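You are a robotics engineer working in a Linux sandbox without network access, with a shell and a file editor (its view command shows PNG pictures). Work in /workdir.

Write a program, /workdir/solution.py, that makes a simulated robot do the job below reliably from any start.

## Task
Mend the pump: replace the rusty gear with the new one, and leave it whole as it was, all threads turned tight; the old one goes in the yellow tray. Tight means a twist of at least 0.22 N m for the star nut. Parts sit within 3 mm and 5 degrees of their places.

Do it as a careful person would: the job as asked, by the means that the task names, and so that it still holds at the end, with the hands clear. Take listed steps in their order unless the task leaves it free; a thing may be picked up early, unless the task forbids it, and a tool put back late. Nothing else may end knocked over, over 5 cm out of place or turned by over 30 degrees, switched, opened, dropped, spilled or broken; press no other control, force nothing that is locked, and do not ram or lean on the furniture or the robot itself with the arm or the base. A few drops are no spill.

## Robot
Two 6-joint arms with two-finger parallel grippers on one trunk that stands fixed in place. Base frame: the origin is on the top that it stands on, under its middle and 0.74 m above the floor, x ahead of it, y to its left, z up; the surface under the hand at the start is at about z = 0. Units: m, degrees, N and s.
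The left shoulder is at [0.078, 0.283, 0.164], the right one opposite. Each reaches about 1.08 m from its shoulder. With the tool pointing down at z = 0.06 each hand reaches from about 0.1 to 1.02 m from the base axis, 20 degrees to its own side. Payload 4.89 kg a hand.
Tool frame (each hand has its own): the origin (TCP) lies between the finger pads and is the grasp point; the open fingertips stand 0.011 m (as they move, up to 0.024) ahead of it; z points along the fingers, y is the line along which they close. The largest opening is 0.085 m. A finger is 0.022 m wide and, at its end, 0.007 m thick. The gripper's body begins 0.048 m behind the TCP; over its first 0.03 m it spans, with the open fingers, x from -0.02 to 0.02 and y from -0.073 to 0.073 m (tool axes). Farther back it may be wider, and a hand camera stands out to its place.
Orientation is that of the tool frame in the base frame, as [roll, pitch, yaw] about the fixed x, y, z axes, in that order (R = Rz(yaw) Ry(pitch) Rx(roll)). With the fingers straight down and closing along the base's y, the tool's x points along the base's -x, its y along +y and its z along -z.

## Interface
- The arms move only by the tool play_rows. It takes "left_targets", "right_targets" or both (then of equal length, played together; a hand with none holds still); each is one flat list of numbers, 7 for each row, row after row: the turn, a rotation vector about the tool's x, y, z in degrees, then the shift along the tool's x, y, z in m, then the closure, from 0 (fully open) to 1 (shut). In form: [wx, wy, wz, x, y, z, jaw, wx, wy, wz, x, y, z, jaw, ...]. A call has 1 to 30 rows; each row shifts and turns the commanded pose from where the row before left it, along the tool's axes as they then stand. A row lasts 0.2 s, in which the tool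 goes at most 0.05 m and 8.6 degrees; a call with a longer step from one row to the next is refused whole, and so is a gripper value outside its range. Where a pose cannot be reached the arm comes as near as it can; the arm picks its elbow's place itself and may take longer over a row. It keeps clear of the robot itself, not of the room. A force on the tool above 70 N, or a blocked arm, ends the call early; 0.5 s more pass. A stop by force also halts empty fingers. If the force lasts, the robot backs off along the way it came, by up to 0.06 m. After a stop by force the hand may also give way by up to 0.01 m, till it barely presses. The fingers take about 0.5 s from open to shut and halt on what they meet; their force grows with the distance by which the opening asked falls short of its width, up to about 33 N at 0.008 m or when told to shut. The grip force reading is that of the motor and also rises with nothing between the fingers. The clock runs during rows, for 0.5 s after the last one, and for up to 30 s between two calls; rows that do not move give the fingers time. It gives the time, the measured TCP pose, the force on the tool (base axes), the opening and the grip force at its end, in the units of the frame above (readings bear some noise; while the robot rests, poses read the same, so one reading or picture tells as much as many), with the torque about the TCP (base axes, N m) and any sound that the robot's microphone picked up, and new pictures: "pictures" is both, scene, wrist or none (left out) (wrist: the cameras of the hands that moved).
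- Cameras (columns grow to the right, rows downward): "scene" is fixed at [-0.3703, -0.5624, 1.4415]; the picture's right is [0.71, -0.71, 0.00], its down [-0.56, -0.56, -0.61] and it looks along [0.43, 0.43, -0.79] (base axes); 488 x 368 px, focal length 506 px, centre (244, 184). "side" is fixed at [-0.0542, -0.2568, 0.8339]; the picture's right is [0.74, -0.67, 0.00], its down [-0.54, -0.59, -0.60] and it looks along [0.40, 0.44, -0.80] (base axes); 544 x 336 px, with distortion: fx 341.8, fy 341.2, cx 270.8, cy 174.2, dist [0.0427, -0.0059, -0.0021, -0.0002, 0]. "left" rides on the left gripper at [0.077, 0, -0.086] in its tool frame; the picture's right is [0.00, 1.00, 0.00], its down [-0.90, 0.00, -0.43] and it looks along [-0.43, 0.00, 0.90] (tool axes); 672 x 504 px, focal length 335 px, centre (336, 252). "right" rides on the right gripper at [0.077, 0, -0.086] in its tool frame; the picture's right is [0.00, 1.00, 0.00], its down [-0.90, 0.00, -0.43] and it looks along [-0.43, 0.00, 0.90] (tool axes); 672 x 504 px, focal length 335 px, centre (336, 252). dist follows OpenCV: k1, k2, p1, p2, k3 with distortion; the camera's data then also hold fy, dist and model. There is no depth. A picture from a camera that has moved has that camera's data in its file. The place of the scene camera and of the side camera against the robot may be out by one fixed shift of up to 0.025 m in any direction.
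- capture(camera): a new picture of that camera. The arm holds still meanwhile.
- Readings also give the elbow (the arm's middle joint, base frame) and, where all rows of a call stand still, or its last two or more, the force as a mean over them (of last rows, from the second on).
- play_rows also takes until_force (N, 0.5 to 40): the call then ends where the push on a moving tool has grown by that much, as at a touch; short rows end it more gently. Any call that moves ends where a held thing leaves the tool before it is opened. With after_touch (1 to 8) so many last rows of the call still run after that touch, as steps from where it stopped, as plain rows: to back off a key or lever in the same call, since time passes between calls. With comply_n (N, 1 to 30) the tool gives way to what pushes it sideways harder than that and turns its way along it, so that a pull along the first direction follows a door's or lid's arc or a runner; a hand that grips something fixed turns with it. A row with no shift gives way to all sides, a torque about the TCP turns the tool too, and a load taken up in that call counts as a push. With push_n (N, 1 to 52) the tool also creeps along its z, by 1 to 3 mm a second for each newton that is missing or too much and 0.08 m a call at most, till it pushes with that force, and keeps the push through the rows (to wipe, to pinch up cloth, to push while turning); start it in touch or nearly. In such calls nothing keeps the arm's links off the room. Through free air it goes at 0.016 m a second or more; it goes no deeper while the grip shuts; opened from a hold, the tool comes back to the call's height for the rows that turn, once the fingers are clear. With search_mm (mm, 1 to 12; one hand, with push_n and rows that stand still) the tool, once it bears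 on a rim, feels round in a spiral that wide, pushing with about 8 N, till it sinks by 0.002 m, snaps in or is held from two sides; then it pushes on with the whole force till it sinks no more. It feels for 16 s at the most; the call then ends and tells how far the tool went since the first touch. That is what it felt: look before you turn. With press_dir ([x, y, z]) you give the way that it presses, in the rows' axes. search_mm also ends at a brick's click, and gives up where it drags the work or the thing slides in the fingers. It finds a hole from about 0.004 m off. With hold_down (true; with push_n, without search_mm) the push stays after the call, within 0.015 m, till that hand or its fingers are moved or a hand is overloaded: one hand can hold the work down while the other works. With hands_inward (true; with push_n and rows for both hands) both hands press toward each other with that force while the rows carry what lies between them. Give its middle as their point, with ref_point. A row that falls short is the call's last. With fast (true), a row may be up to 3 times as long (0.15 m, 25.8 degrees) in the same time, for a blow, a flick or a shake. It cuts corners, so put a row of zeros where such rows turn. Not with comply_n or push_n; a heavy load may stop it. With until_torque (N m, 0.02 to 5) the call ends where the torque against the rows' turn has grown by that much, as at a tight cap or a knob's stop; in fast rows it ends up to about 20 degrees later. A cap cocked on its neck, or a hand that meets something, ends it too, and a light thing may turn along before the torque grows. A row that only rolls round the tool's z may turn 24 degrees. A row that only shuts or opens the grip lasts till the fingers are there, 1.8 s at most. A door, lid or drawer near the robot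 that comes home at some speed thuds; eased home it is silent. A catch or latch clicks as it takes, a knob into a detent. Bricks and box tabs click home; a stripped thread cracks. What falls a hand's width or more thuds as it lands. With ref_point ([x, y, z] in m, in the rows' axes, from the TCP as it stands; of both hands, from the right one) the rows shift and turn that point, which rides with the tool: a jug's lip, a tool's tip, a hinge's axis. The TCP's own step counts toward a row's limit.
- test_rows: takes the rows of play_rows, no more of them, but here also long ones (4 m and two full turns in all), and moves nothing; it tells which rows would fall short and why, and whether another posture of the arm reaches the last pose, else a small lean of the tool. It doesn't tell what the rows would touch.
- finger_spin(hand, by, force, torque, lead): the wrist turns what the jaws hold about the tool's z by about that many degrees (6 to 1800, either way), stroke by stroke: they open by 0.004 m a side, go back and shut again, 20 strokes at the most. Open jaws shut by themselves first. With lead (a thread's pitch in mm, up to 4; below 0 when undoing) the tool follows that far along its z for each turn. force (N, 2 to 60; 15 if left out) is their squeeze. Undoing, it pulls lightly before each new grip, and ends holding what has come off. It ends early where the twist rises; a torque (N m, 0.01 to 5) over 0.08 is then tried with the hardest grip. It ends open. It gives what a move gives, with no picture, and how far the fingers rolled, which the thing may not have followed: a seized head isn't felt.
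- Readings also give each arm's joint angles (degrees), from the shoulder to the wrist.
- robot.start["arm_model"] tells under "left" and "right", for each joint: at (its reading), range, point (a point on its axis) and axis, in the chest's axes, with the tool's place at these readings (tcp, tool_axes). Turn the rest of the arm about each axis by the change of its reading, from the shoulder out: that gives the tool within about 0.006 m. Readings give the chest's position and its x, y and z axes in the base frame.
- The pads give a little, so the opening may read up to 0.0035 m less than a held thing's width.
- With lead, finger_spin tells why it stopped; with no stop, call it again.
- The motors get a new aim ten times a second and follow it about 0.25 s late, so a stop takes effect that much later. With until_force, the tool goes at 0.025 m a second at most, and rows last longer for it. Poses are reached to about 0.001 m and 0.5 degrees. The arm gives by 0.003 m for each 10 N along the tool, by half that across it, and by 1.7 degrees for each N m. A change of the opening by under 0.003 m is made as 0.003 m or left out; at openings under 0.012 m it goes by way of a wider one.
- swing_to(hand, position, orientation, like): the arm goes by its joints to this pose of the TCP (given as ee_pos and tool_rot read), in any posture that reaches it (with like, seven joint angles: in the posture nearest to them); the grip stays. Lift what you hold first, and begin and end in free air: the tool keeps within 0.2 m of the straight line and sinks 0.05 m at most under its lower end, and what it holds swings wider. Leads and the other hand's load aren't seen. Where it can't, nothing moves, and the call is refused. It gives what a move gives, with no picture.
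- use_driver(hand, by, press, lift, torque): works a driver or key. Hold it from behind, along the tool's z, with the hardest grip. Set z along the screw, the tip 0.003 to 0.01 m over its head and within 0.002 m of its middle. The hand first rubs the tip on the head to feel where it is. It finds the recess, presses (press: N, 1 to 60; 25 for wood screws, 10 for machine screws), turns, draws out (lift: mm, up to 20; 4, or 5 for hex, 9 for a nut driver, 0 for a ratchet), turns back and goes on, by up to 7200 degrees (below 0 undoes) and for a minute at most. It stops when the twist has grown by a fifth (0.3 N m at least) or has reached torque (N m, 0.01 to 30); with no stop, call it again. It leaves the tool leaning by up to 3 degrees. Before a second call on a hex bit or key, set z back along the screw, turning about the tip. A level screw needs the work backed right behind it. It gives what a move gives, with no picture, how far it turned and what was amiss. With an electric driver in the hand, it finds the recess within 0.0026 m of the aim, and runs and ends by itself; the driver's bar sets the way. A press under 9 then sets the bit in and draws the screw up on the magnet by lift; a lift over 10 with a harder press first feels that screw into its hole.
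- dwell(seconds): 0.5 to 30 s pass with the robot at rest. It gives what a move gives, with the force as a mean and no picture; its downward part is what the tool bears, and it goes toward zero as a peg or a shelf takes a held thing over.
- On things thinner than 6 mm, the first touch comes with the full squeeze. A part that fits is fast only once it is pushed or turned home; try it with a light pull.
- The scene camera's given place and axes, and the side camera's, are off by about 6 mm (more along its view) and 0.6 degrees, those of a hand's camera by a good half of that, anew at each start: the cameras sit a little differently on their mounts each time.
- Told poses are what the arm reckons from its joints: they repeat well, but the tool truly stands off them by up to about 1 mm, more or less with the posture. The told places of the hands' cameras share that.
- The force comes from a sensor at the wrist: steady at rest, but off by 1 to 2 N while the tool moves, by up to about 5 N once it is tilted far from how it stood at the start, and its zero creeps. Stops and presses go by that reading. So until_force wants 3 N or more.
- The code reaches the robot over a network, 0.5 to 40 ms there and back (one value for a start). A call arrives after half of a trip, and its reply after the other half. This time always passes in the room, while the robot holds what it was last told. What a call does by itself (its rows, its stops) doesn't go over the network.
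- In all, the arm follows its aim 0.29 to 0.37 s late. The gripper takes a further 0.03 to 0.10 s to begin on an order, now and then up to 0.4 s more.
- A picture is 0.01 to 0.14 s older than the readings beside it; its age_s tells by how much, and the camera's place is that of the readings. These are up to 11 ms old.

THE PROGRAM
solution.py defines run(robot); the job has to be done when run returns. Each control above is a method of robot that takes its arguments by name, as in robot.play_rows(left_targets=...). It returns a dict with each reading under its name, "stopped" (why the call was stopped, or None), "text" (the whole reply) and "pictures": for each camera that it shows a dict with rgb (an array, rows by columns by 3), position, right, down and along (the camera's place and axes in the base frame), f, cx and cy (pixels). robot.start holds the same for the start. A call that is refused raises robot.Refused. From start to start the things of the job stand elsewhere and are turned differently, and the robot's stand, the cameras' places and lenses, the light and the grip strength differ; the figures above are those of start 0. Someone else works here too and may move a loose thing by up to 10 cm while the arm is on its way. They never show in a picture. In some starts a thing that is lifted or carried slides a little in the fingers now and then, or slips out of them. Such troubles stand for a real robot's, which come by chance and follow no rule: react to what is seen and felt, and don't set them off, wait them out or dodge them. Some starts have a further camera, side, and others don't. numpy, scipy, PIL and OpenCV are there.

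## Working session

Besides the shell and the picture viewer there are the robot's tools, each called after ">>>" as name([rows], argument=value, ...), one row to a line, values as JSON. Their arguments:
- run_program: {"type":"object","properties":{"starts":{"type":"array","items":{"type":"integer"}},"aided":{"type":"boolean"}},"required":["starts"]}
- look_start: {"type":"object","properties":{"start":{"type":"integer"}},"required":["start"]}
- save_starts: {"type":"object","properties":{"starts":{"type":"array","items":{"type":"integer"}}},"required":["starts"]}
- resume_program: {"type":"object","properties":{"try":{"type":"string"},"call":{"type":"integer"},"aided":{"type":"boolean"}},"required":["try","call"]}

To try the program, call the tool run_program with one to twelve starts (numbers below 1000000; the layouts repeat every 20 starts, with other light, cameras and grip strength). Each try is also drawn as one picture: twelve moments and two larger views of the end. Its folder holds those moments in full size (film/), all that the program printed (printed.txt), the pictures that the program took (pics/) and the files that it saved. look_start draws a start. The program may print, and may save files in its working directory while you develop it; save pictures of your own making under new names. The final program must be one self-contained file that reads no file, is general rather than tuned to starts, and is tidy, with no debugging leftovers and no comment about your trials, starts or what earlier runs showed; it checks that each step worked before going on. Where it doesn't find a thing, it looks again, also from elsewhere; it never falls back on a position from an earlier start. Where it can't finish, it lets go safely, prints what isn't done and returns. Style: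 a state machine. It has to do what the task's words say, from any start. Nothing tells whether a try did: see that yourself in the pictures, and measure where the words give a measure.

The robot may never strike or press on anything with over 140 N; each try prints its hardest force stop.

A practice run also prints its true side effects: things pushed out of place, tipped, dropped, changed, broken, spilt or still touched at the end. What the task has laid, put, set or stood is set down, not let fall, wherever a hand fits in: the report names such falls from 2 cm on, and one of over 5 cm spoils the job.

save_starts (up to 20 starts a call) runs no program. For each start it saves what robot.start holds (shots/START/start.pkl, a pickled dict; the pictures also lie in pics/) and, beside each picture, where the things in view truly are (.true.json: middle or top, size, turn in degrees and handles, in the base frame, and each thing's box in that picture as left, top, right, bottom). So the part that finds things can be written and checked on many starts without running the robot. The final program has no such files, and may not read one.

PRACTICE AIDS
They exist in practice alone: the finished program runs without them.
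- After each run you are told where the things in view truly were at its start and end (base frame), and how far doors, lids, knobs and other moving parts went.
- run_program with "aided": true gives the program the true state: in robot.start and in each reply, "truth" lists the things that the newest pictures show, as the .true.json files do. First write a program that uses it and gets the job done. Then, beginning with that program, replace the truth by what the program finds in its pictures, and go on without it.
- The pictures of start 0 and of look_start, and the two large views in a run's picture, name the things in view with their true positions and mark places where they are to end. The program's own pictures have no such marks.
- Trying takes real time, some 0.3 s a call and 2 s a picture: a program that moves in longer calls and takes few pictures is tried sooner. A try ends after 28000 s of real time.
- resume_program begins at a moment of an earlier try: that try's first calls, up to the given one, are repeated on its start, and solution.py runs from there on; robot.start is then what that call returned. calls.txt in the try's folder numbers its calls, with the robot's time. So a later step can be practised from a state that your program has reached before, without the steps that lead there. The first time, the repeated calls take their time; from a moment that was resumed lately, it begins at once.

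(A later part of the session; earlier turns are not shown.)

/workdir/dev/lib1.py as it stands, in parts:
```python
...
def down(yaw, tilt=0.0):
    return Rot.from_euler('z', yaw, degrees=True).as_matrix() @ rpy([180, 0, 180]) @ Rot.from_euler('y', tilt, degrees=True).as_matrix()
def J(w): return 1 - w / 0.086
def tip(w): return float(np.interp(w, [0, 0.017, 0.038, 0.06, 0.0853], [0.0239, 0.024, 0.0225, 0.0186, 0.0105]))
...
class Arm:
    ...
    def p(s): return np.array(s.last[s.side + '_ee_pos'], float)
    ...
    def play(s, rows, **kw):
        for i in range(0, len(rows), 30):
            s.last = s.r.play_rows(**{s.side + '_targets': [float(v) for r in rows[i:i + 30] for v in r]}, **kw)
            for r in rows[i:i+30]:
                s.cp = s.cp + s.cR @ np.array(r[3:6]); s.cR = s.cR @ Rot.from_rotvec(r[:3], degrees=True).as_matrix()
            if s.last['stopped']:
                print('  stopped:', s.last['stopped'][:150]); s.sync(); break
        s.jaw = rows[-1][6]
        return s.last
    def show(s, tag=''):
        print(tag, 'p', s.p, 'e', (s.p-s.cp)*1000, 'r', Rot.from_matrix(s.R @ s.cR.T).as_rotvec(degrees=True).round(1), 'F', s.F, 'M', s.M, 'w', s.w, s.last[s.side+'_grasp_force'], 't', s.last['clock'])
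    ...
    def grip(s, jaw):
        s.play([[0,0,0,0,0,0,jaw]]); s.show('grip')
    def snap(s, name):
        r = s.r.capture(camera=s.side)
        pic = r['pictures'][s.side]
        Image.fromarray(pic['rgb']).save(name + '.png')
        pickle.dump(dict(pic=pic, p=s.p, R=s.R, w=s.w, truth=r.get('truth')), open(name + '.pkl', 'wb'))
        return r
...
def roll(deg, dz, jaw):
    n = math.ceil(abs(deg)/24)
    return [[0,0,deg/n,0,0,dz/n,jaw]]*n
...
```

View /workdir/v/m.png

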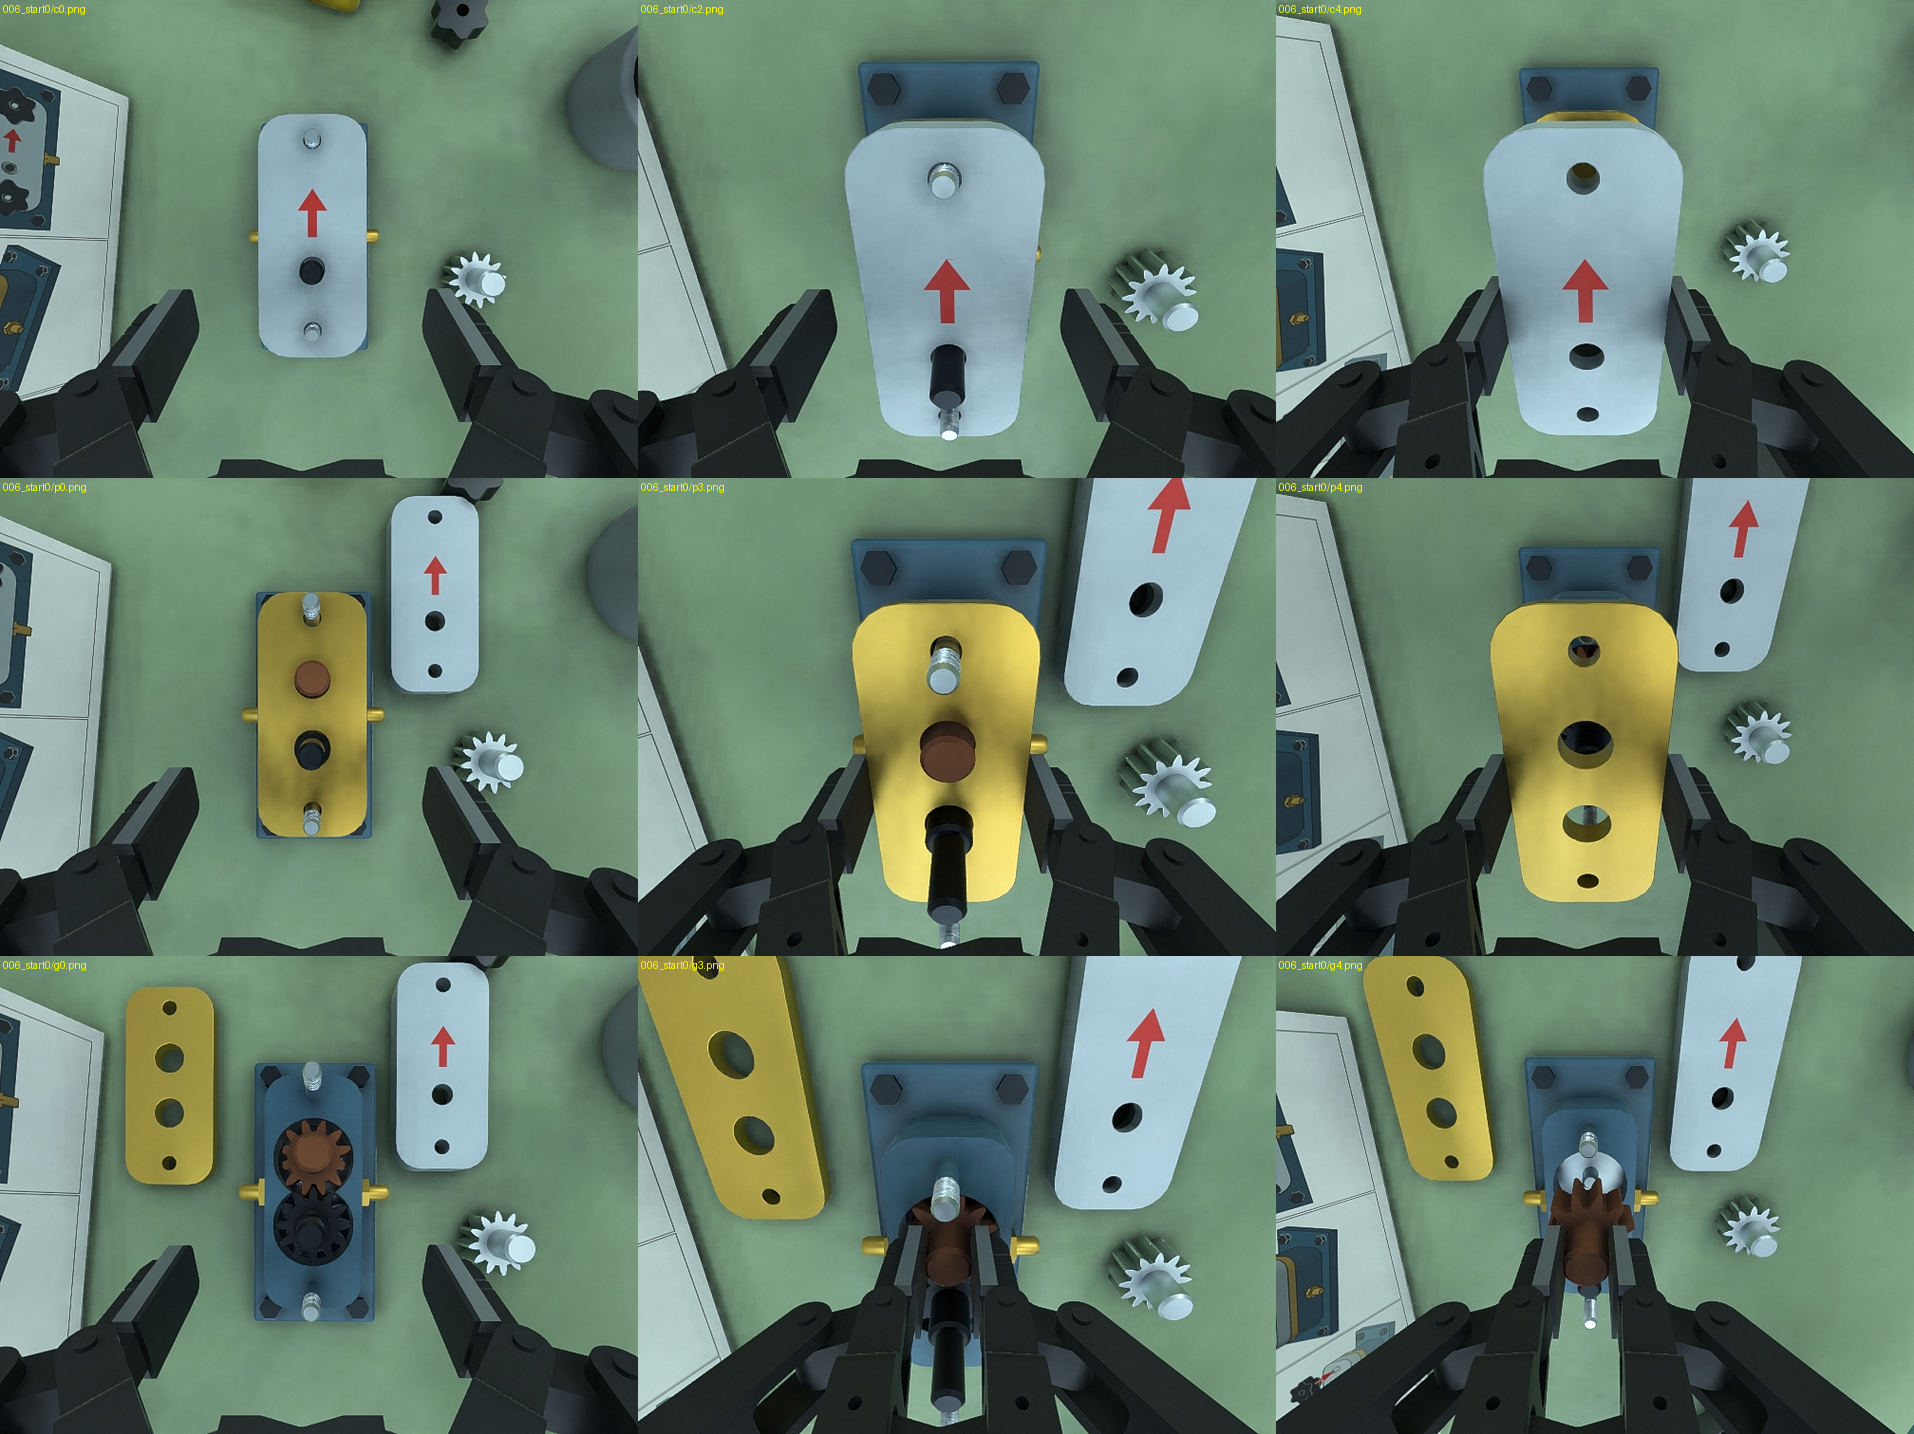

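View /workdir/v/m2.png

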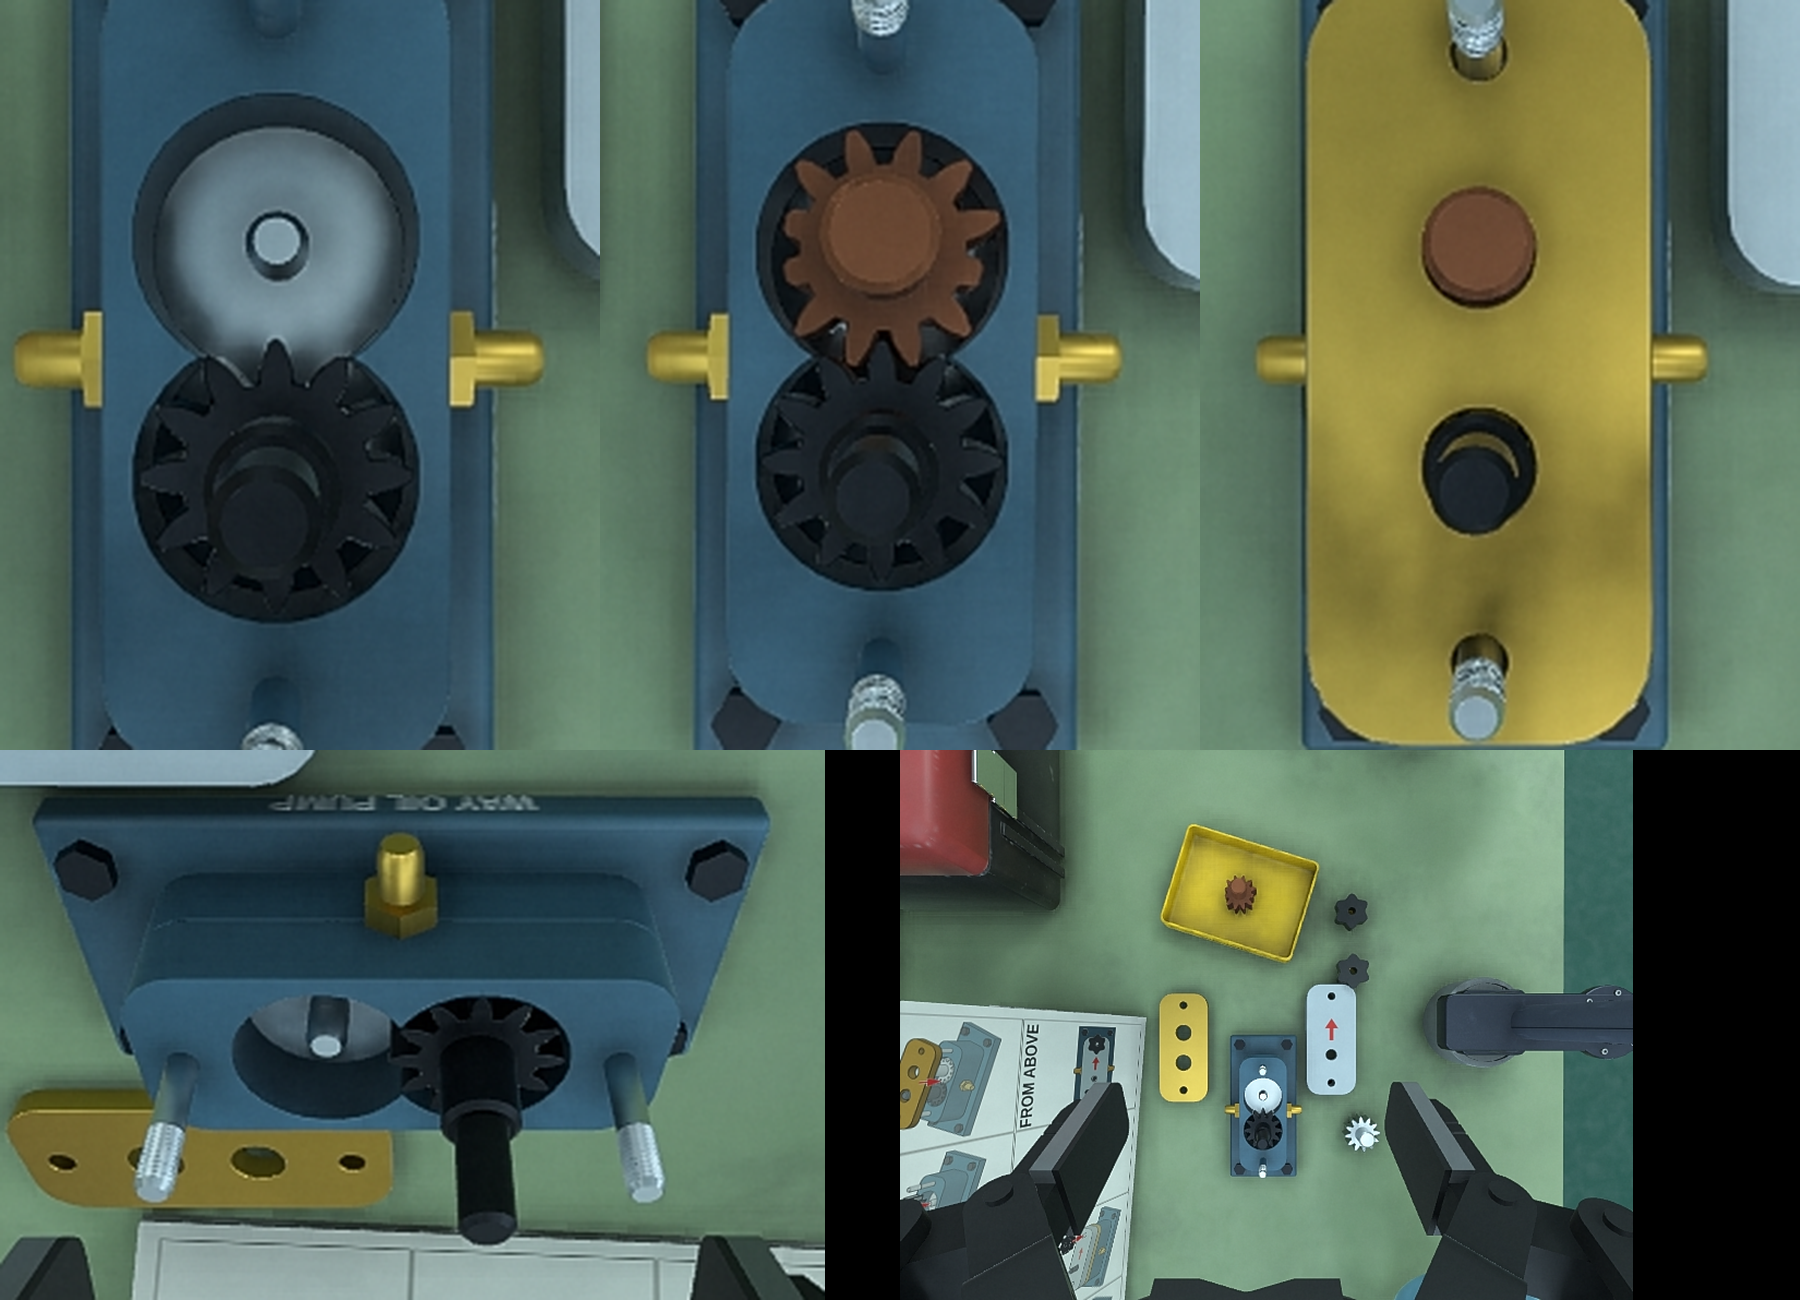

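```bash
cd /workdir; cat > dev/meas.py <<'EOF'
import numpy as np, cv2, pickle, glob, sys
from scipy.spatial.transform import Rotation as Rot
from scipy.optimize import least_squares
np.set_printoptions(precision=3, suppress=True, linewidth=160)
def se3(R=np.eye(3), p=(0,0,0)):
    T=np.eye(4); T[:3,:3]=R; T[:3,3]=p; return T
def twist(v): return se3(Rot.from_rotvec(v[3:6]).as_matrix(), v[:3])
a=np.radians(25.5)
M0=se3(np.array([[0,1,0],[-np.cos(a),0,-np.sin(a)],[-np.sin(a),0,np.cos(a)]]).T,(0.0769,0,-0.0863))
def load(f):
    d=pickle.load(open(f,'rb')); p=d['pic']
    d['T']=se3(d['R'],d['p']); d['C']=se3(np.array([p['right'],p['down'],p['along']]).T,p['position'])
    d['img']=cv2.GaussianBlur(p['rgb'].astype(np.float32),(0,0),0.7); d['name']=f
    return d
def proj(C,P):
    q=(P-C[:3,3])@C[:3,:3]; return q[:,:2]/q[:,2:]*335.3+[335.5,251.5]
def rrect(L,W,r,z,step=0.002):
    pts=[]
    for k,(sx,sy) in enumerate([(1,1),(-1,1),(-1,-1),(1,-1)]):
        for t in np.linspace(0,np.pi/2,12): pts.append([sx*(L/2-r)+r*np.cos(t+k*np.pi/2), sy*(W/2-r)+r*np.sin(t+k*np.pi/2), z])
    return resample(np.array(pts),120)
def resample(P,n):
    Q=np.vstack([P,P[:1]]); s=np.r_[0,np.cumsum(np.linalg.norm(np.diff(Q,axis=0),axis=1))]
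    t=np.linspace(0,s[-1],n,endpoint=False); return np.stack([np.interp(t,s,Q[:,i]) for i in range(3)],1)
def circ(x,y,r,z,n=24):
    t=np.linspace(0,2*np.pi,n,endpoint=False); return np.stack([x+r*np.cos(t),y+r*np.sin(t),z+0*t],1)
def edges(img,uv,nn,k):
    s=np.arange(-k-1,k+1.01,0.5); g=(uv[:,None]+s[None,:,None]*nn[:,None]).astype(np.float32)
    pr=cv2.remap(img,g[...,0],g[...,1],cv2.INTER_CUBIC)
    m=np.linalg.norm(pr[:,2:]-pr[:,:-2],axis=2); ss=s[1:-1]
    i=np.argmax((m*np.exp(-0.5*(ss/k)**2))[:,1:-1],1)+1; r=np.arange(len(i))
    a,b,c=m[r,i-1],m[r,i],m[r,i+1]; ok=(b>=a)&(b>=c)&(b>5)
    off=np.clip(0.5*(a-c)/np.minimum(a-2*b+c,-1e-6),-1,1)
    ok&=(uv[:,0]>5)&(uv[:,0]<666)&(uv[:,1]>5)&(uv[:,1]<498)
    return ss[i]+0.5*off, ok
def ortho(d,C,T,z,L,W,res):
    u,v=np.meshgrid(np.arange(-L,L,res),np.arange(W,-W,-res))
    P=np.stack([u.ravel(),v.ravel(),0*u.ravel()+z],1)@T[:3,:3].T+T[:3,3]
    g=proj(C,P).reshape(*u.shape,2).astype(np.float32)
    return cv2.remap(d['pic']['rgb'],g[...,0],g[...,1],cv2.INTER_CUBIC)
def flat(x,y,yaw,z=0): return se3(Rot.from_euler('z',yaw,degrees=True).as_matrix(),(x,y,z))
def fit(views,model,x0,sig,ks=(12,8,5,3,2,2,1.5)):
    x=np.array(x0,float)
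    for k in ks:
        obs=[]
        for d in views:
            C,cs=model(x,d); uv=[proj(C,c) for c in cs]
            nn=np.vstack([np.roll(u,-1,0)-np.roll(u,1,0) for u in uv]); nn=nn[:,::-1]*[1,-1]; nn/=np.linalg.norm(nn,axis=1)[:,None]
            uv=np.vstack(uv); o,ok=edges(d['img'],uv,nn,k); obs.append((uv+o[:,None]*nn,nn,ok))
        def res(x):
            out=[]
            for d,(q,nn,ok) in zip(views,obs):
                C,cs=model(x,d); out.append(((proj(C,np.vstack(cs))-q)*nn).sum(1)[ok])
            return np.concatenate(out+[(x-x0)/sig*0.3])
        s=least_squares(res,x,loss='cauchy',f_scale=max(0.25,k/6),x_scale=sig,max_nfev=8); x=s.x
    r=res(x); print('median res',np.median(abs(r)),len(r))
    return x
EOF
cat > dev/m1.py <<'EOF'
exec(open('dev/meas.py').read())
V=[load(f'runs/002_start0/a{i}.pkl') for i in (0,2,3,4,5,7)]+[load(f'runs/005_start0/{n}.pkl') for n in ('n0','s0','c0','c1','e3')]+[load(f'runs/006_start0/{n}.pkl') for n in ('c0','c1','c2')]
V=[v for v in V if '005' not in v['name'] or v['name'][-6:-4] in('n0','s0','c0','c1')]
for mode in 'TC':
  def model(x,d):
    C=(d['T']@M0 if mode=='T' else d['C'])@twist(x[:6]); T=flat(0.245+x[6],0.1+x[7],-90+x[8],x[9])
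    cs=[rrect(x[10],x[11],x[12],0.078)]
    return C,[c@T[:3,:3].T+T[:3,3] for c in cs]
  x=fit(V,model,[0]*10+[0.13,0.058,0.018],np.array([.005]*3+[.01]*3+[.002,.002,1,.002,.002,.002,.005]))
  print(mode,x[:3]*1e3,np.degrees(x[3:6]),x[6:8]*1e3,x[8],x[9:]*1e3)
  if mode=='T': np.save('dev/cal0.npy',x[:6])
  for d in V:
    def m2(y,d):
        z=x.copy(); z[6:10]+=y; return model(z,d)
    import io,contextlib
    with contextlib.redirect_stdout(io.StringIO()): y=fit([d],m2,[0]*4,np.array([.002,.002,1,.002]),ks=(3,2,1.5))
    print('   ',d['name'][-18:],y*[1e3,1e3,1,1e3])
EOF
python3 dev/m1.py
```

```text
median res 0.16454706640559888 1161
T [3.607 1.676 1.881] [ 0.1   -0.133  0.119] [-0.287 -0.151] -0.014180497858689443 [ -0.611 129.843  57.776  15.96 ]
    /002_start0/a0.pkl [-0.063 -0.107 -0.011  2.209]
    /002_start0/a2.pkl [ 0.046 -0.05   0.085  0.139]
    /002_start0/a3.pkl [ 0.019 -0.183  0.056 -0.125]
    /002_start0/a4.pkl [-0.038  0.162 -0.004 -0.31 ]
    /002_start0/a5.pkl [ 0.007  0.761 -0.02  -0.407]
    /002_start0/a7.pkl [ 0.048  0.267  0.027 -0.696]
    /005_start0/n0.pkl [ 0.063 -0.184  0.038  0.149]
    /005_start0/s0.pkl [0.463 0.325 0.01  0.145]
    /005_start0/c0.pkl [-0.18  -0.302 -0.014  0.149]
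    /005_start0/c1.pkl [ 0.084 -0.015 -0.005  0.175]
    /006_start0/c0.pkl [-0.256  0.13  -0.047  0.161]
    /006_start0/c1.pkl [ 0.105  0.122  0.017 -0.088]
    /006_start0/c2.pkl [ 0.101 -0.03   0.021  0.021]
median res 0.13960146496355685 1161
C [3.683 1.65  0.98 ] [ 0.031 -0.135  0.258] [-0.966 -0.44 ] -0.16332261662163397 [  0.017 129.885  57.87   15.917]
    /002_start0/a0.pkl [0.029 0.173 0.001 1.861]
    /002_start0/a2.pkl [-0.033  0.073  0.012 -0.046]
    /002_start0/a3.pkl [ 0.077 -0.056  0.021  0.13 ]
    /002_start0/a4.pkl [-0.244  0.392  0.006  0.34 ]
    /002_start0/a5.pkl [-0.039  0.158  0.05  -0.252]
    /002_start0/a7.pkl [ 0.157  0.115  0.083 -1.492]
    /005_start0/n0.pkl [ 0.038  0.029 -0.013  0.168]
    /005_start0/s0.pkl [0.155 0.464 0.008 0.211]
    /005_start0/c0.pkl [ 0.106  0.121  0.012 -0.107]
    /005_start0/c1.pkl [ 0.073  0.095 -0.014  0.183]
    /006_start0/c0.pkl [-0.057  0.16   0.005  0.243]
    /006_start0/c1.pkl [ 0.002 -0.104  0.001 -0.008]
    /006_start0/c2.pkl [-0.177 -0.214 -0.001 -0.073]
```

```bash
cd /workdir; cat > dev/m2.py <<'EOF'
exec(open('dev/meas.py').read())
cal=np.load('dev/cal0.npy')
def o(f,T,z,L,W,res=0.0001,gain=1):
    d=load(f); im=ortho(d,d['T']@M0@twist(cal),T,z,L,W,res).copy()
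    if gain!=1: im=(255*(im/255.)**gain).astype(np.uint8)
    h,w=im.shape[:2]
    for k in range(-200,200,5):
        x=int(w/2+k*0.001/res); y=int(h/2-k*0.001/res)
        c=(255,0,255) if k%10==0 else (0,255,255)
        for yy in range(-200,200,5):
            cv2.circle(im,(x,int(h/2-yy*0.001/res)),1 if (k or yy) else 3,c if yy%10==0 else (0,255,255),-1)
    return im
P=flat(0.2447,0.0998,-90,-0.0006)
M=np.zeros((1300,1800,3),np.uint8)
def put(im,x,y): M[y:y+im.shape[0],x:x+im.shape[1]]=im
put(o('runs/002_start0/a2.pkl',P@flat(0.051,0,0),0.100,0.025,0.025,gain=0.7),0,0)
put(o('runs/006_start0/c0.pkl',P@flat(0.0,0,0),0.078,0.065,0.025),500,0)
put(o('runs/006_start0/g3.pkl',flat(0.128,0.132,-24,-0.0006),0.020,0.025,0.025),0,500)
put(o('runs/006_start0/e0.pkl',P,0.050,0.065,0.03,gain=0.6),500,500)
cv2.imwrite('v/m.png',M[:1100,:,::-1])
EOF
python3 dev/m2.py
```

```text
(no output)
```

View /workdir/v/m.png

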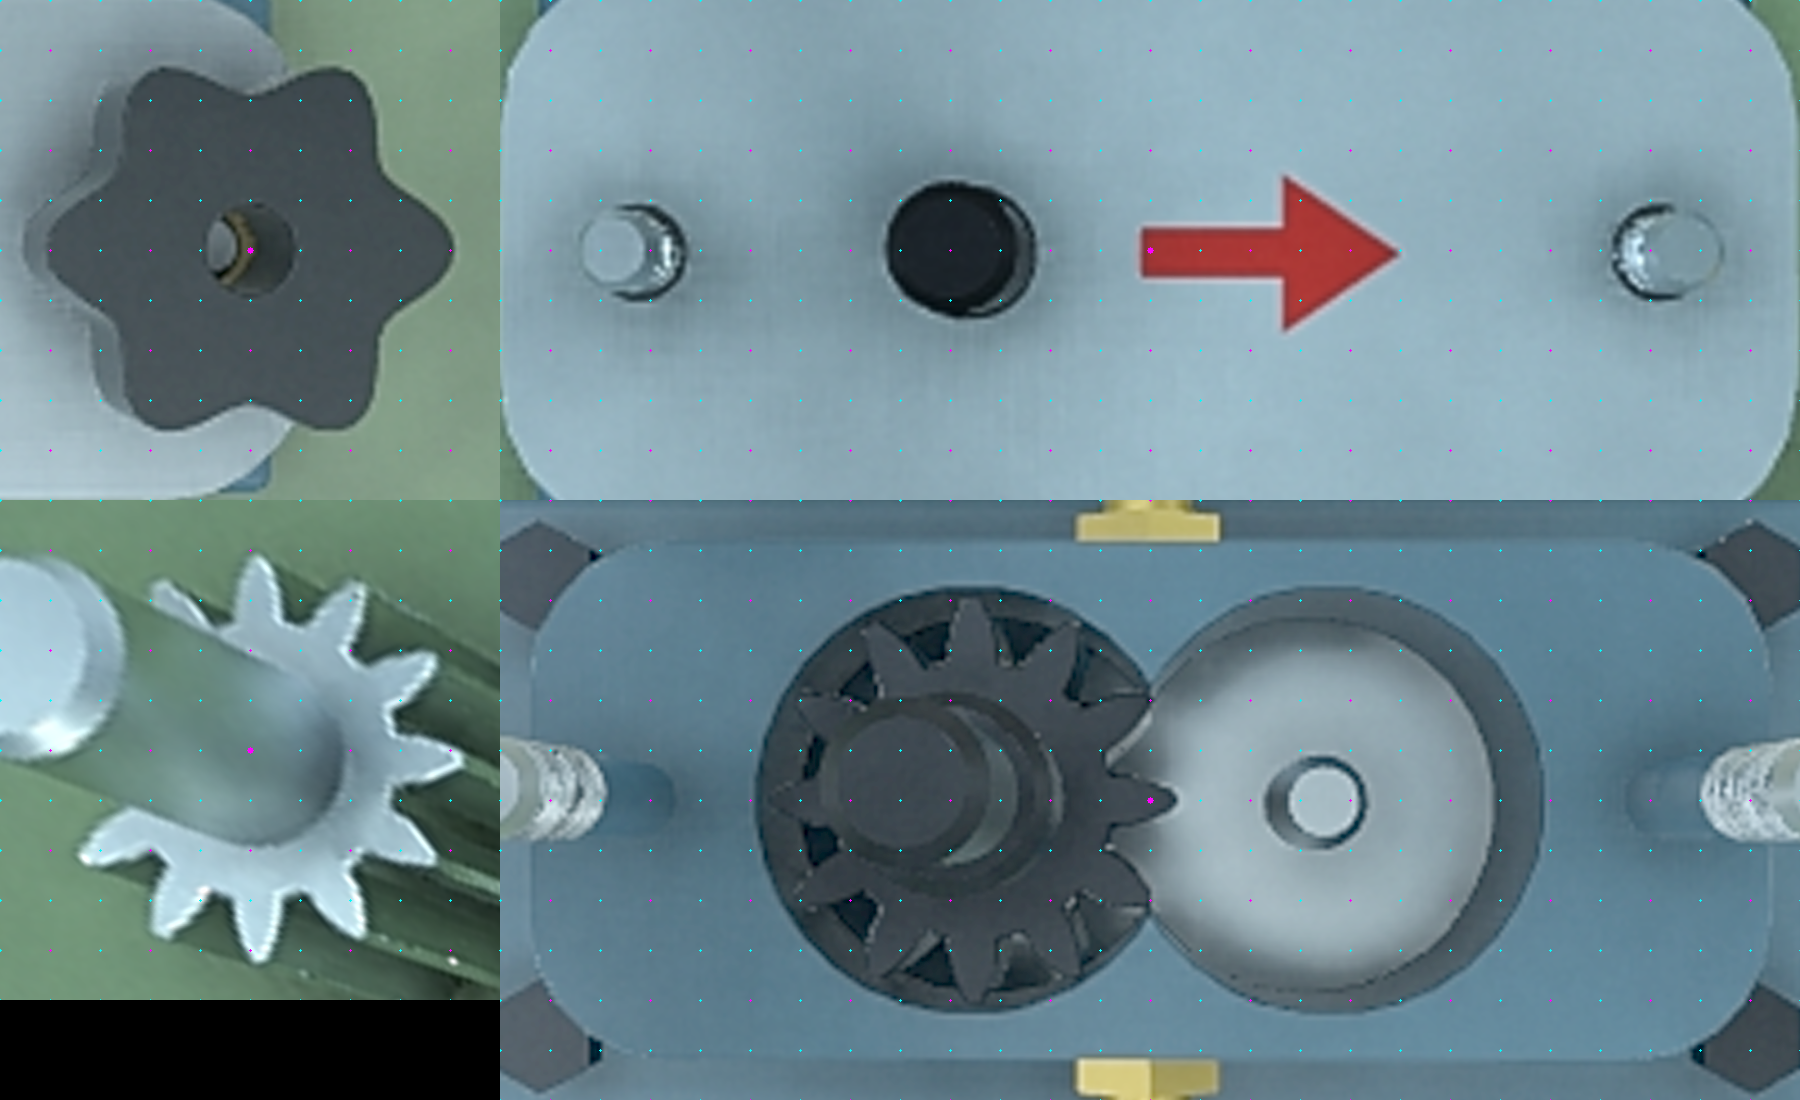

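```bash
cd /workdir; cat > dev/m3.py <<'EOF'
exec(open('dev/meas.py').read())
cal=np.load('dev/cal0.npy')
P=flat(0.2447,0.0998,-90,-0.0006)
def W(T,cs): return [c@T[:3,:3].T+T[:3,3] for c in cs]
def cam(d): return d['T']@M0@twist(cal)
L=lambda r,ns:[load(f'runs/{r}_start0/{n}.pkl') for n in ns.split()]
def go(name,V,f,x0,s,ks=(6,4,3,2,1.5),T=P):
    x=fit(V,lambda x,d:(cam(d),W(T,f(x))),np.array(x0)*1e-3,np.array(s)*1e-3,ks); print(name,x*1e3); return x
def star(a,b,c,z,x0=0):
    t=np.linspace(0,2*np.pi,72,endpoint=False); r=a+b*np.cos(6*t)+c*np.cos(12*t); return np.stack([x0+r*np.cos(t),r*np.sin(t),z+0*t],1)
def hexa(x,y,r,z,ph=0):
    t=np.arange(6)*np.pi/3+ph; return resample(np.stack([x+r*np.cos(t),y+r*np.sin(t),z+0*t],1),30)
V=L('002','a2 a3 a4 a5 a7')
go('nut',V,lambda x:[star(*x[:4],s*x[5]) for s in(1,-1)]+[circ(s*x[5],0,x[4],x[3]) for s in(1,-1)],[18,2.5,0,100,4.5,51],[1,1,1,2,1,1])
V=L('006','g0 g1 e0 e1 e2 e3')
go('base',V,lambda x:[rrect(x[0],x[1],x[2],x[3])],[160,76,3,12],[10,10,2,10],ks=(14,10,6,4,3,2))
go('bolts',V,lambda x:[hexa(a*x[0],b*x[1],x[2],x[3]) for a in(1,-1) for b in(1,-1)],[70,28,7,16],[10,10,2,10],ks=(10,6,4,3,2))
go('bolts30',V,lambda x:[hexa(a*x[0],b*x[1],x[2],x[3],np.pi/6) for a in(1,-1) for b in(1,-1)],[70,28,7,16],[10,10,2,10],ks=(10,6,4,3,2))
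go('body',V,lambda x:[rrect(x[0],x[1],x[2],x[3])]+[circ(s*0.018,0,x[4],x[3],48) for s in(1,-1)],[124,52,13,50,21.4],[3,3,3,2,1],ks=(3,2,1.5))
V=L('006','e0 e1 e2 e3')
go('pin',V,lambda x:[circ(x[0],x[1],x[2],x[3])],[18,0,3.5,44],[1,1,1,5])
go('shaft',L('006','c0 c1 c2 p0 p1 p2'),lambda x:[circ(x[0],x[1],x[2],x[3])],[-18,0,4.5,96],[1,1,1,3],ks=(2,1.5))
go('stud',L('006','p0 p1 p2 g0 g1 e1 e2 e3'),lambda x:[circ(s*x[0],x[1],x[2],x[3]) for s in (1,-1)],[51,0,3,88],[1,1,1,3],ks=(4,3,2,1.5))
V=L('006','g0 g1 g3 g4 e0 e1')
go('plate',V,lambda x:W(flat(0.3408+x[0],0.03+x[1],-90+x[2]*1e3,-0.0006),[rrect(x[3],x[4],x[5],0.010)]+[circ(s*0.051,0,x[6],0.01) for s in(1,-1)]+[circ(s*0.018,0,x[7],0.01) for s in(1,-1)]),[0,0,0,130,58,16,4.9,9.8],[2,2,2,1,1,2,1,1],T=np.eye(4),ks=(4,3,2,1.5))
def gear(r0,w0,w1,r2,w2,z):
    pts=[]
    for k in range(12):
        a=k*np.pi/6; c,s=np.cos(a),np.sin(a)
        for r,w in [(r0,-w0),(0.018,-w1),(r2,-w2),(r2,w2),(0.018,w1),(r0,w0)]: pts.append([r*c-w*s,r*s+w*c,z])
    return resample(np.array(pts),200)
V=L('006','c0 c2 c4 p0 p3 g3 g4')+L('002','a2 a6')
go('gear',V,lambda x:W(flat(0.128+x[0],0.132+x[1],-24+x[2]*1e3,-0.0006),[gear(*x[3:9]),circ(0,0,x[9],x[10])]),[0,0,0,14,2.5,1.9,20.5,0.8,20,9,39],[2,2,3,1,1,1,1,1,1,1,1],T=np.eye(4),ks=(3,2,1.5))
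EOF
python3 dev/m3.py; tail -3 runs/006_start0/calls.txt; head -3 runs/006_start0/calls.txt;  python3 -c "
from PIL import Image
M=Image.new('RGB',(1800,500))
for k,(n,b) in enumerate([('002_start0/a5',(250,140,410,300)),('005_start0/e3',(380,250,500,350)),('006_start0/n2',(250,260,410,400))]):
    M.paste(Image.open('runs/'+n+'.png').crop(b).resize((600,500),Image.LANCZOS).point(lambda v:255*(v/255)**0.6),(k*600,0))
M.save('v/m2.png')"
```

```text
median res 0.17326228071821226 782
nut [ 17.882   2.462   0.032 100.071   4.442  50.966]
median res 0.1790619682942682 522
base [169.566  79.327   2.883  10.487]
median res 0.6688974141115535 391
bolts [73.743 28.137  7.21  16.815]
median res 0.23091801850663873 484
bolts30 [73.999 27.95   7.104 17.053]
median res 0.18247305429244323 1033
body [123.71   51.688  13.88   50.127  21.405]
median res 0.11009359200585377 96
pin [18.018  0.054  3.548 44.705]
median res 0.3441189741695375 98
shaft [-18.524   0.02    4.752  95.805]
median res 0.1656210139135516 324
stud [51.09   0.022  3.033 86.645]
median res 0.11811705793002997 1105
plate [ -0.181  -0.253  -0.047 129.749  57.705  16.163   4.689   9.634]
median res 0.1671646011288757 1539
gear [-0.071 -0.629  0.022 13.852  2.628  1.818 20.297  0.591 19.445  8.892 38.529]
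120 260.8 s capture
121 264.5 s play_rows
122 264.5 s capture
1 1.2 s play_rows
2 4.3 s play_rows
3 5.8 s play_rows
```

View /workdir/v/m2.png

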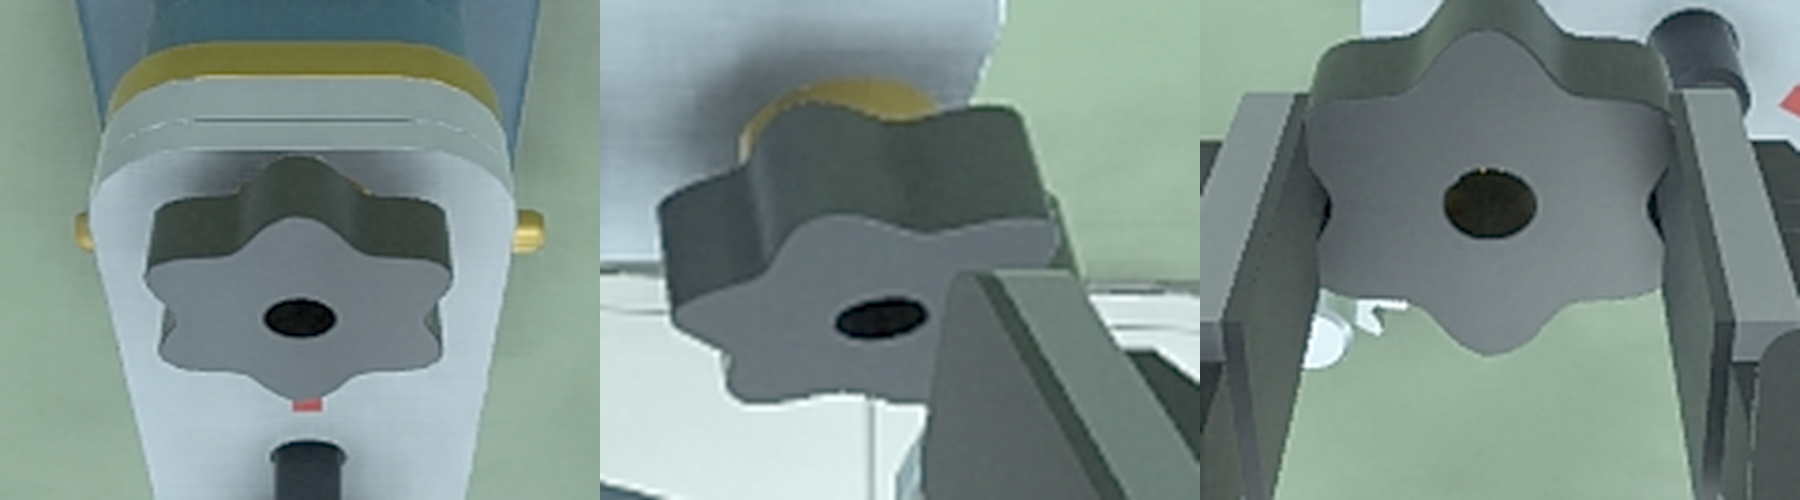

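```bash
cd /workdir; cat dev/lib1.py > solution.py; cat >> solution.py <<'EOF'
def run(robot):
    a = Arm(robot, 'right')
    a.go([0.128,0.132,0.2], down(81), jaw=J(0.04))
    z=0.023+tip(0.018)
    a.go([0.128,0.132,z]); a.grip(1); a.snap('h0')
    a.go([0.128,0.132,0.16]); a.snap('h1')
    a.go([0.245,0.082,0.16], down(90))
    for dx,dy,ph in [(0,0,0),(0,0,3),(0,0,5),(0,0,8),(0.8,0,0),(1.4,0,0),(0,-0.8,0),(0,-1.4,0),(0,1.4,0),(0,0,0)]:
        xy=[0.245+dx/1e3,0.082+dy/1e3]
        a.go([*xy,z+0.056], down(90+ph)); e=(a.p[:2]-[0.245,0.082])*1e3
        a.play([[0,0,0,0,0,0.002,1]]*14, until_force=8)
        print('TRY',dx,dy,ph,'start',e,'end',(a.p[:2]-[0.245,0.082])*1e3,'bottom z %.1f'%((a.p[2]-z)*1e3),a.last['right_tool_rot'],a.F, T(a.snap('h2'),'drive gear') if ph>4 else '')
        last=(dx,dy,ph)
        a.go([*a.cp[:2],z+0.056],step=0.01)
    a.play([[0,0,0,0,0,0.002,1]]*14, until_force=8); a.show('in')
    a.grip(J(0.035)); a.go([0.245,0.082,0.16]); r=a.snap('h3'); print(T(r,'new gear'),T(r,'drive gear'))
    # plate
    a.go([0.3408,0.03,0.16], down(90), jaw=J(0.075)); z=0.0015+tip(0.058)
    a.go([0.3408,0.03,z]); a.grip(1); a.go([0.3408,0.03,0.16]); a.snap('i0')
    a.go([0.245,0.1,0.16])
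    for dx,dy,ph in [(0,0,0),(1.2,0,0),(2,0,0),(0,1.2,0),(0,2,0),(0,0,1.5),(0,0,3),(0,0,0)]:
        xy=[0.245+dx/1e3,0.1+dy/1e3]
        a.go([*xy,z+0.092], down(90+ph)); e=(a.p[:2]-[0.245,0.1])*1e3
        a.play([[0,0,0,0,0,0.003,1]]*15, until_force=10)
        print('TRY',dx,dy,ph,'start',e,'end',(a.p[:2]-[0.245,0.1])*1e3,'bottom z %.1f'%((a.p[2]-z)*1e3),a.last['right_tool_rot'],a.F, T(a.snap('i1'),'bearing plate'))
        a.go([*a.cp[:2],z+0.092],step=0.01)
    a.play([[0,0,0,0,0,0.003,1]]*15, until_force=10); a.show('in')
    a.grip(J(0.075)); a.go([0.245,0.1,0.16]); r=a.snap('i3'); print(T(r,'bearing plate'))
    a.go([0.1645,0.02,0.16], down(90), jaw=J(0.075)); z=0.003+tip(0.058)
    a.go([0.1645,0.02,z]); a.grip(1); a.go([0.1645,0.02,0.16]); a.snap('j0')
    a.go([0.245,0.1,0.16]); a.go([0.245,0.1,z+0.101])
    a.play([[0,0,0,0,0,0.003,1]]*15, until_force=10); a.show('in'); print('bottom',a.p[2]-z)
    a.grip(J(0.075)); a.go([0.245,0.1,0.16]); r=a.snap('j3'); print(T(r,'pump cover'),T(r,'star nut'))
EOF
sed -i "s/print('  stopped:', s.last\['stopped'\]\[:150\])/('as was asked' in s.last['stopped'] or print('  stopped:', s.last['stopped'][:150]))/" dev/lib1.py solution.py
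```

```text
(no output)
```

>>> resume_program(try="006_start0", call=122, aided=true)

```text
start 0: the program ran to its end; ended at 391 s after 96 calls; force stops 0; side effects: none; picture: runs/007_start0/film.png
truly, at the start (base frame, m): drive gear middle [0.245, 0.118, 0.063], turned -90.0 degrees; new gear middle [0.128, 0.132, 0.02], turned -24.0 degrees; bearing plate middle [0.245, 0.1, 0.055], turned -90.0 degrees; pump cover middle [0.245, 0.1, 0.069], turned -90.0 degrees; star nut middle [0.245, 0.151, 0.089], turned -90.0 degrees; star nut middle [0.245, 0.049, 0.089], turned -90.0 degrees; repair tool box lid middle [0.589, -0.33, 0.167], turned to -0.0 degrees (shut 0.0, open 105.0); leaflet middle [0.499, 0.195, 0.133], turned -95.0 degrees; repair tool box middle [0.59, -0.33, 0.062], turned -90.0 degrees; worn parts tray middle [0.272, -0.151, 0.013], turned 163.0 degrees
truly, at the end (base frame, m): drive gear middle [0.245, 0.118, 0.063], turned -90.0 degrees; new gear middle [0.245, 0.082, 0.05], turned -13.0 degrees; bearing plate middle [0.342, 0.107, 0.005], turned -102.0 degrees; pump cover middle [0.14, 0.023, 0.009], turned -85.0 degrees; star nut middle [0.142, -0.13, 0.011], turned -30.0 degrees; leaflet middle [0.499, 0.195, 0.133], turned -95.0 degrees; worn parts tray middle [0.272, -0.151, 0.013], turned 163.0 degrees
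truly, parts that move: repair tool box lid turns from 0 (shut) to 105 (open) degrees: -0 at the start, -0 to -0 on the way, -0 at the end
[0.245, 0.082, 0.05], -14.0, 0)] [([0.245, 0.118, 0.063], -90.0, 0)]
grip p [0.3406 0.0298 0.0234] e [-0.2    -0.2     2.9455] r [-0.1 -0.   0.2] F [-0.6  -3.07  7.73] M [-0.11  0.02 -0.01] w 0.0 22.6 t 330.2
  stopped: stopped in row 3 (right hand): the held thing left the tool; the commanded pose is now the measured one
go p [0.3409 0.0301 0.0999] e [0. 0. 0.] r [0. 0. 0.] F [ 0.   0.2 -0.2] M [-0.02  0.   -0.02] w 0.0 26.4 t 331.3
TRY 0 0 0 start [-0.3  0.2] end [0.  0.7] bottom z 73.1 [179.9, 0.0, -89.8] [0.1 0.1 0.9] [([0.342, 0.107, 0.005], -102.0, 0)]
TRY 1.2 0 0 start [ 1.2 -0.4] end [ 1.5 -0.2] bottom z 73.2 [179.9, -0.1, -89.8] [-0.3  0.3  1. ] [([0.342, 0.107, 0.005], -102.0, 0)]
TRY 2 0 0 start [ 1.6 -0.5] end [1.8 0.3] bottom z 72.9 [180.0, 0.0, -90.3] [ 0.2 -0.5  1. ] [([0.342, 0.107, 0.005], -102.0, 0)]
TRY 0 1.2 0 start [0.1 0.7] end [-0.1  1. ] bottom z 72.9 [-179.9, 0.2, -90.3] [-0.1 -0.2  0.4] [([0.342, 0.107, 0.005], -102.0, 0)]
TRY 0 2 0 start [0.4 1. ] end [0.3 1. ] bottom z 73.0 [-179.9, 0.2, -89.8] [ 0.4 -0.2  1.1] [([0.342, 0.107, 0.005], -102.0, 0)]
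TRY 0 0 1.5 start [-0.1  0.9] end [-0.2  0.8] bottom z 73.0 [-180.0, -0.3, -88.5] [ 0.  -0.4  0.8] [([0.342, 0.107, 0.005], -102.0, 0)]
TRY 0 0 3 start [ 0.  -0.2] end [0.  0.2] bottom z 72.9 [179.7, 0.0, -86.9] [-0.1 -0.3  1. ] [([0.342, 0.107, 0.005], -102.0, 0)]
TRY 0 0 0 start [-0.2 -0.5] end [0.2 0. ] bottom z 72.9 [-179.6, 0.0, -90.0] [0.  0.1 0.2] [([0.342, 0.107, 0.005], -102.0, 0)]
in p [0.2452 0.0998 0.0935] e [0. 0. 0.] r [0. 0. 0.] F [0.6 0.5 0.6] M [-0.01  0.06  0.01] w 0.0 26.3 t 373.9
grip p [0.2451 0.0996 0.0933] e [-0.1 -0.2 -0.2] r [0. 0. 0.] F [0.27 0.07 0.26] M [ 0.    0.   -0.01] w 0.0748 0.1 t 375.2
[([0.342, 0.107, 0.005], -102.0, 0)]
grip p [0.1662 0.0207 0.0287] e [1.7    0.7    6.7455] r [ 0.3 -0.4 -0.2] F [ 3.4  -3.02 17.84] M [-0.16 -0.16  0.03] w 0.058 32.2 t 381.2
  stopped: stopped in row 4 (right hand): the held thing left the tool; the commanded pose is now the measured one
go p [0.1644 0.0195 0.1598] e [0. 0. 0.] r [0. 0. 0.] F [ 0.5  0.5 -0.9] M [-0.04  0.03 -0.01] w 0.0004 1.4 t 382.8
in p [0.245  0.1008 0.0933] e [0. 0. 0.] r [0. 0. 0.] F [ 0.6 -0.3  0.9] M [0.03 0.08 0.01] w 0.0 25.1 t 388.5
bottom 0.07134545454545455
grip p [0.2444 0.1    0.093 ] e [-0.6 -0.8 -0.3] r [0. 0. 0.] F [ 0.8  -0.14  0.41] M [ 0.04  0.12 -0.01] w 0.0748 0.0 t 389.8
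[([0.14, 0.023, 0.009], -85.0, 0)] [([0.142, -0.13, 0.011], -30.0, 0), ([0.136, -0.062, 0.011], -15.0, 0)]
```

```bash
cd /workdir; cut -c1-200 runs/007_start0/printed.txt | head -16; tail -1 runs/007_start0/calls.txt
```

```text
grip p [0.1264 0.1314 0.0457] e [-1.6    -0.6    -1.2286] r [-0.3  0.  -0.1] F [0.42 0.02 0.11] M [ 0.09  0.01 -0.01] w 0.0181 32.8 t 270.7
TRY 0 0 0 start [-1.3 -0.4] end [-0.6 -0.6] bottom z 28.8 [-179.9, -0.2, -90.1] [ 3.9 -1.2  3.8] 
TRY 0 0 3 start [-1.4 -1. ] end [-1.2 -1. ] bottom z 48.3 [179.8, -0.3, -86.9] [ 0.   0.3 -1.7] 
TRY 0 0 5 start [0.1 0.4] end [-0.1 -0.1] bottom z 48.1 [-179.9, -0.1, -85.0] [ 0.2  0.2 -1.2] [([0.245, 0.118, 0.063], -91.0, 0)]
TRY 0 0 8 start [0.4 0.4] end [ 0.1 -0.1] bottom z 47.7 [179.8, 0.3, -82.3] [-0.3 -0.1 -1.7] [([0.245, 0.118, 0.063], -91.0, 0)]
TRY 0.8 0 0 start [0.8 0.6] end [0.6 0.7] bottom z 48.3 [-179.8, -0.1, -89.8] [-0.3  0.3 -2. ] 
TRY 1.4 0 0 start [ 1.5 -0.3] end [ 1.  -0.4] bottom z 48.2 [-179.8, -0.1, -89.8] [-0.2 -0.5 -1.9] 
TRY 0 -0.8 0 start [ 0.4 -0.8] end [ 0.4 -0.7] bottom z 29.2 [179.8, 0.1, -90.3] [-1.6 -1.   3. ] 
TRY 0 -1.4 0 start [ 0.1 -0.9] end [ 0.3 -0.9] bottom z 28.9 [179.8, 0.2, -90.3] [0.  0.4 1.2] 
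TRY 0 1.4 0 start [0.6 1.7] end [0.6 1.4] bottom z 48.8 [179.8, 0.2, -90.3] [ 0.  -0.3 -1.7] 
TRY 0 0 0 start [-0.4  0.3] end [-0.2 -0.2] bottom z 29.0 [179.9, 0.0, -89.8] [-0.2 -0.4  0. ] 
in p [0.2453 0.0815 0.076 ] e [ 0.3    -0.5     1.0714] r [0.1 0.1 0.2] F [-0.8 -0.8  1.3] M [ 0.03 -0.07 -0.01] w 0.0181 33.6 t 323.5
grip p [0.2452 0.0818 0.0747] e [ 0.2    -0.2    -0.2286] r [0.1 0.1 0.2] F [-0.23  0.01  0.07] M [-0.01 -0.05  0.01] w 0.0353 0.2 t 324.6
[([0.245, 0.082, 0.05], -14.0, 0)] [([0.245, 0.118, 0.063], -90.0, 0)]
grip p [0.3406 0.0298 0.0234] e [-0.2    -0.2     2.9455] r [-0.1 -0.   0.2] F [-0.6  -3.07  7.73] M [-0.11  0.02 -0.01] w 0.0 22.6 t 330.2
  stopped: stopped in row 3 (right hand): the held thing left the tool; the commanded pose is now the measured one
218 390.9 s capture
```

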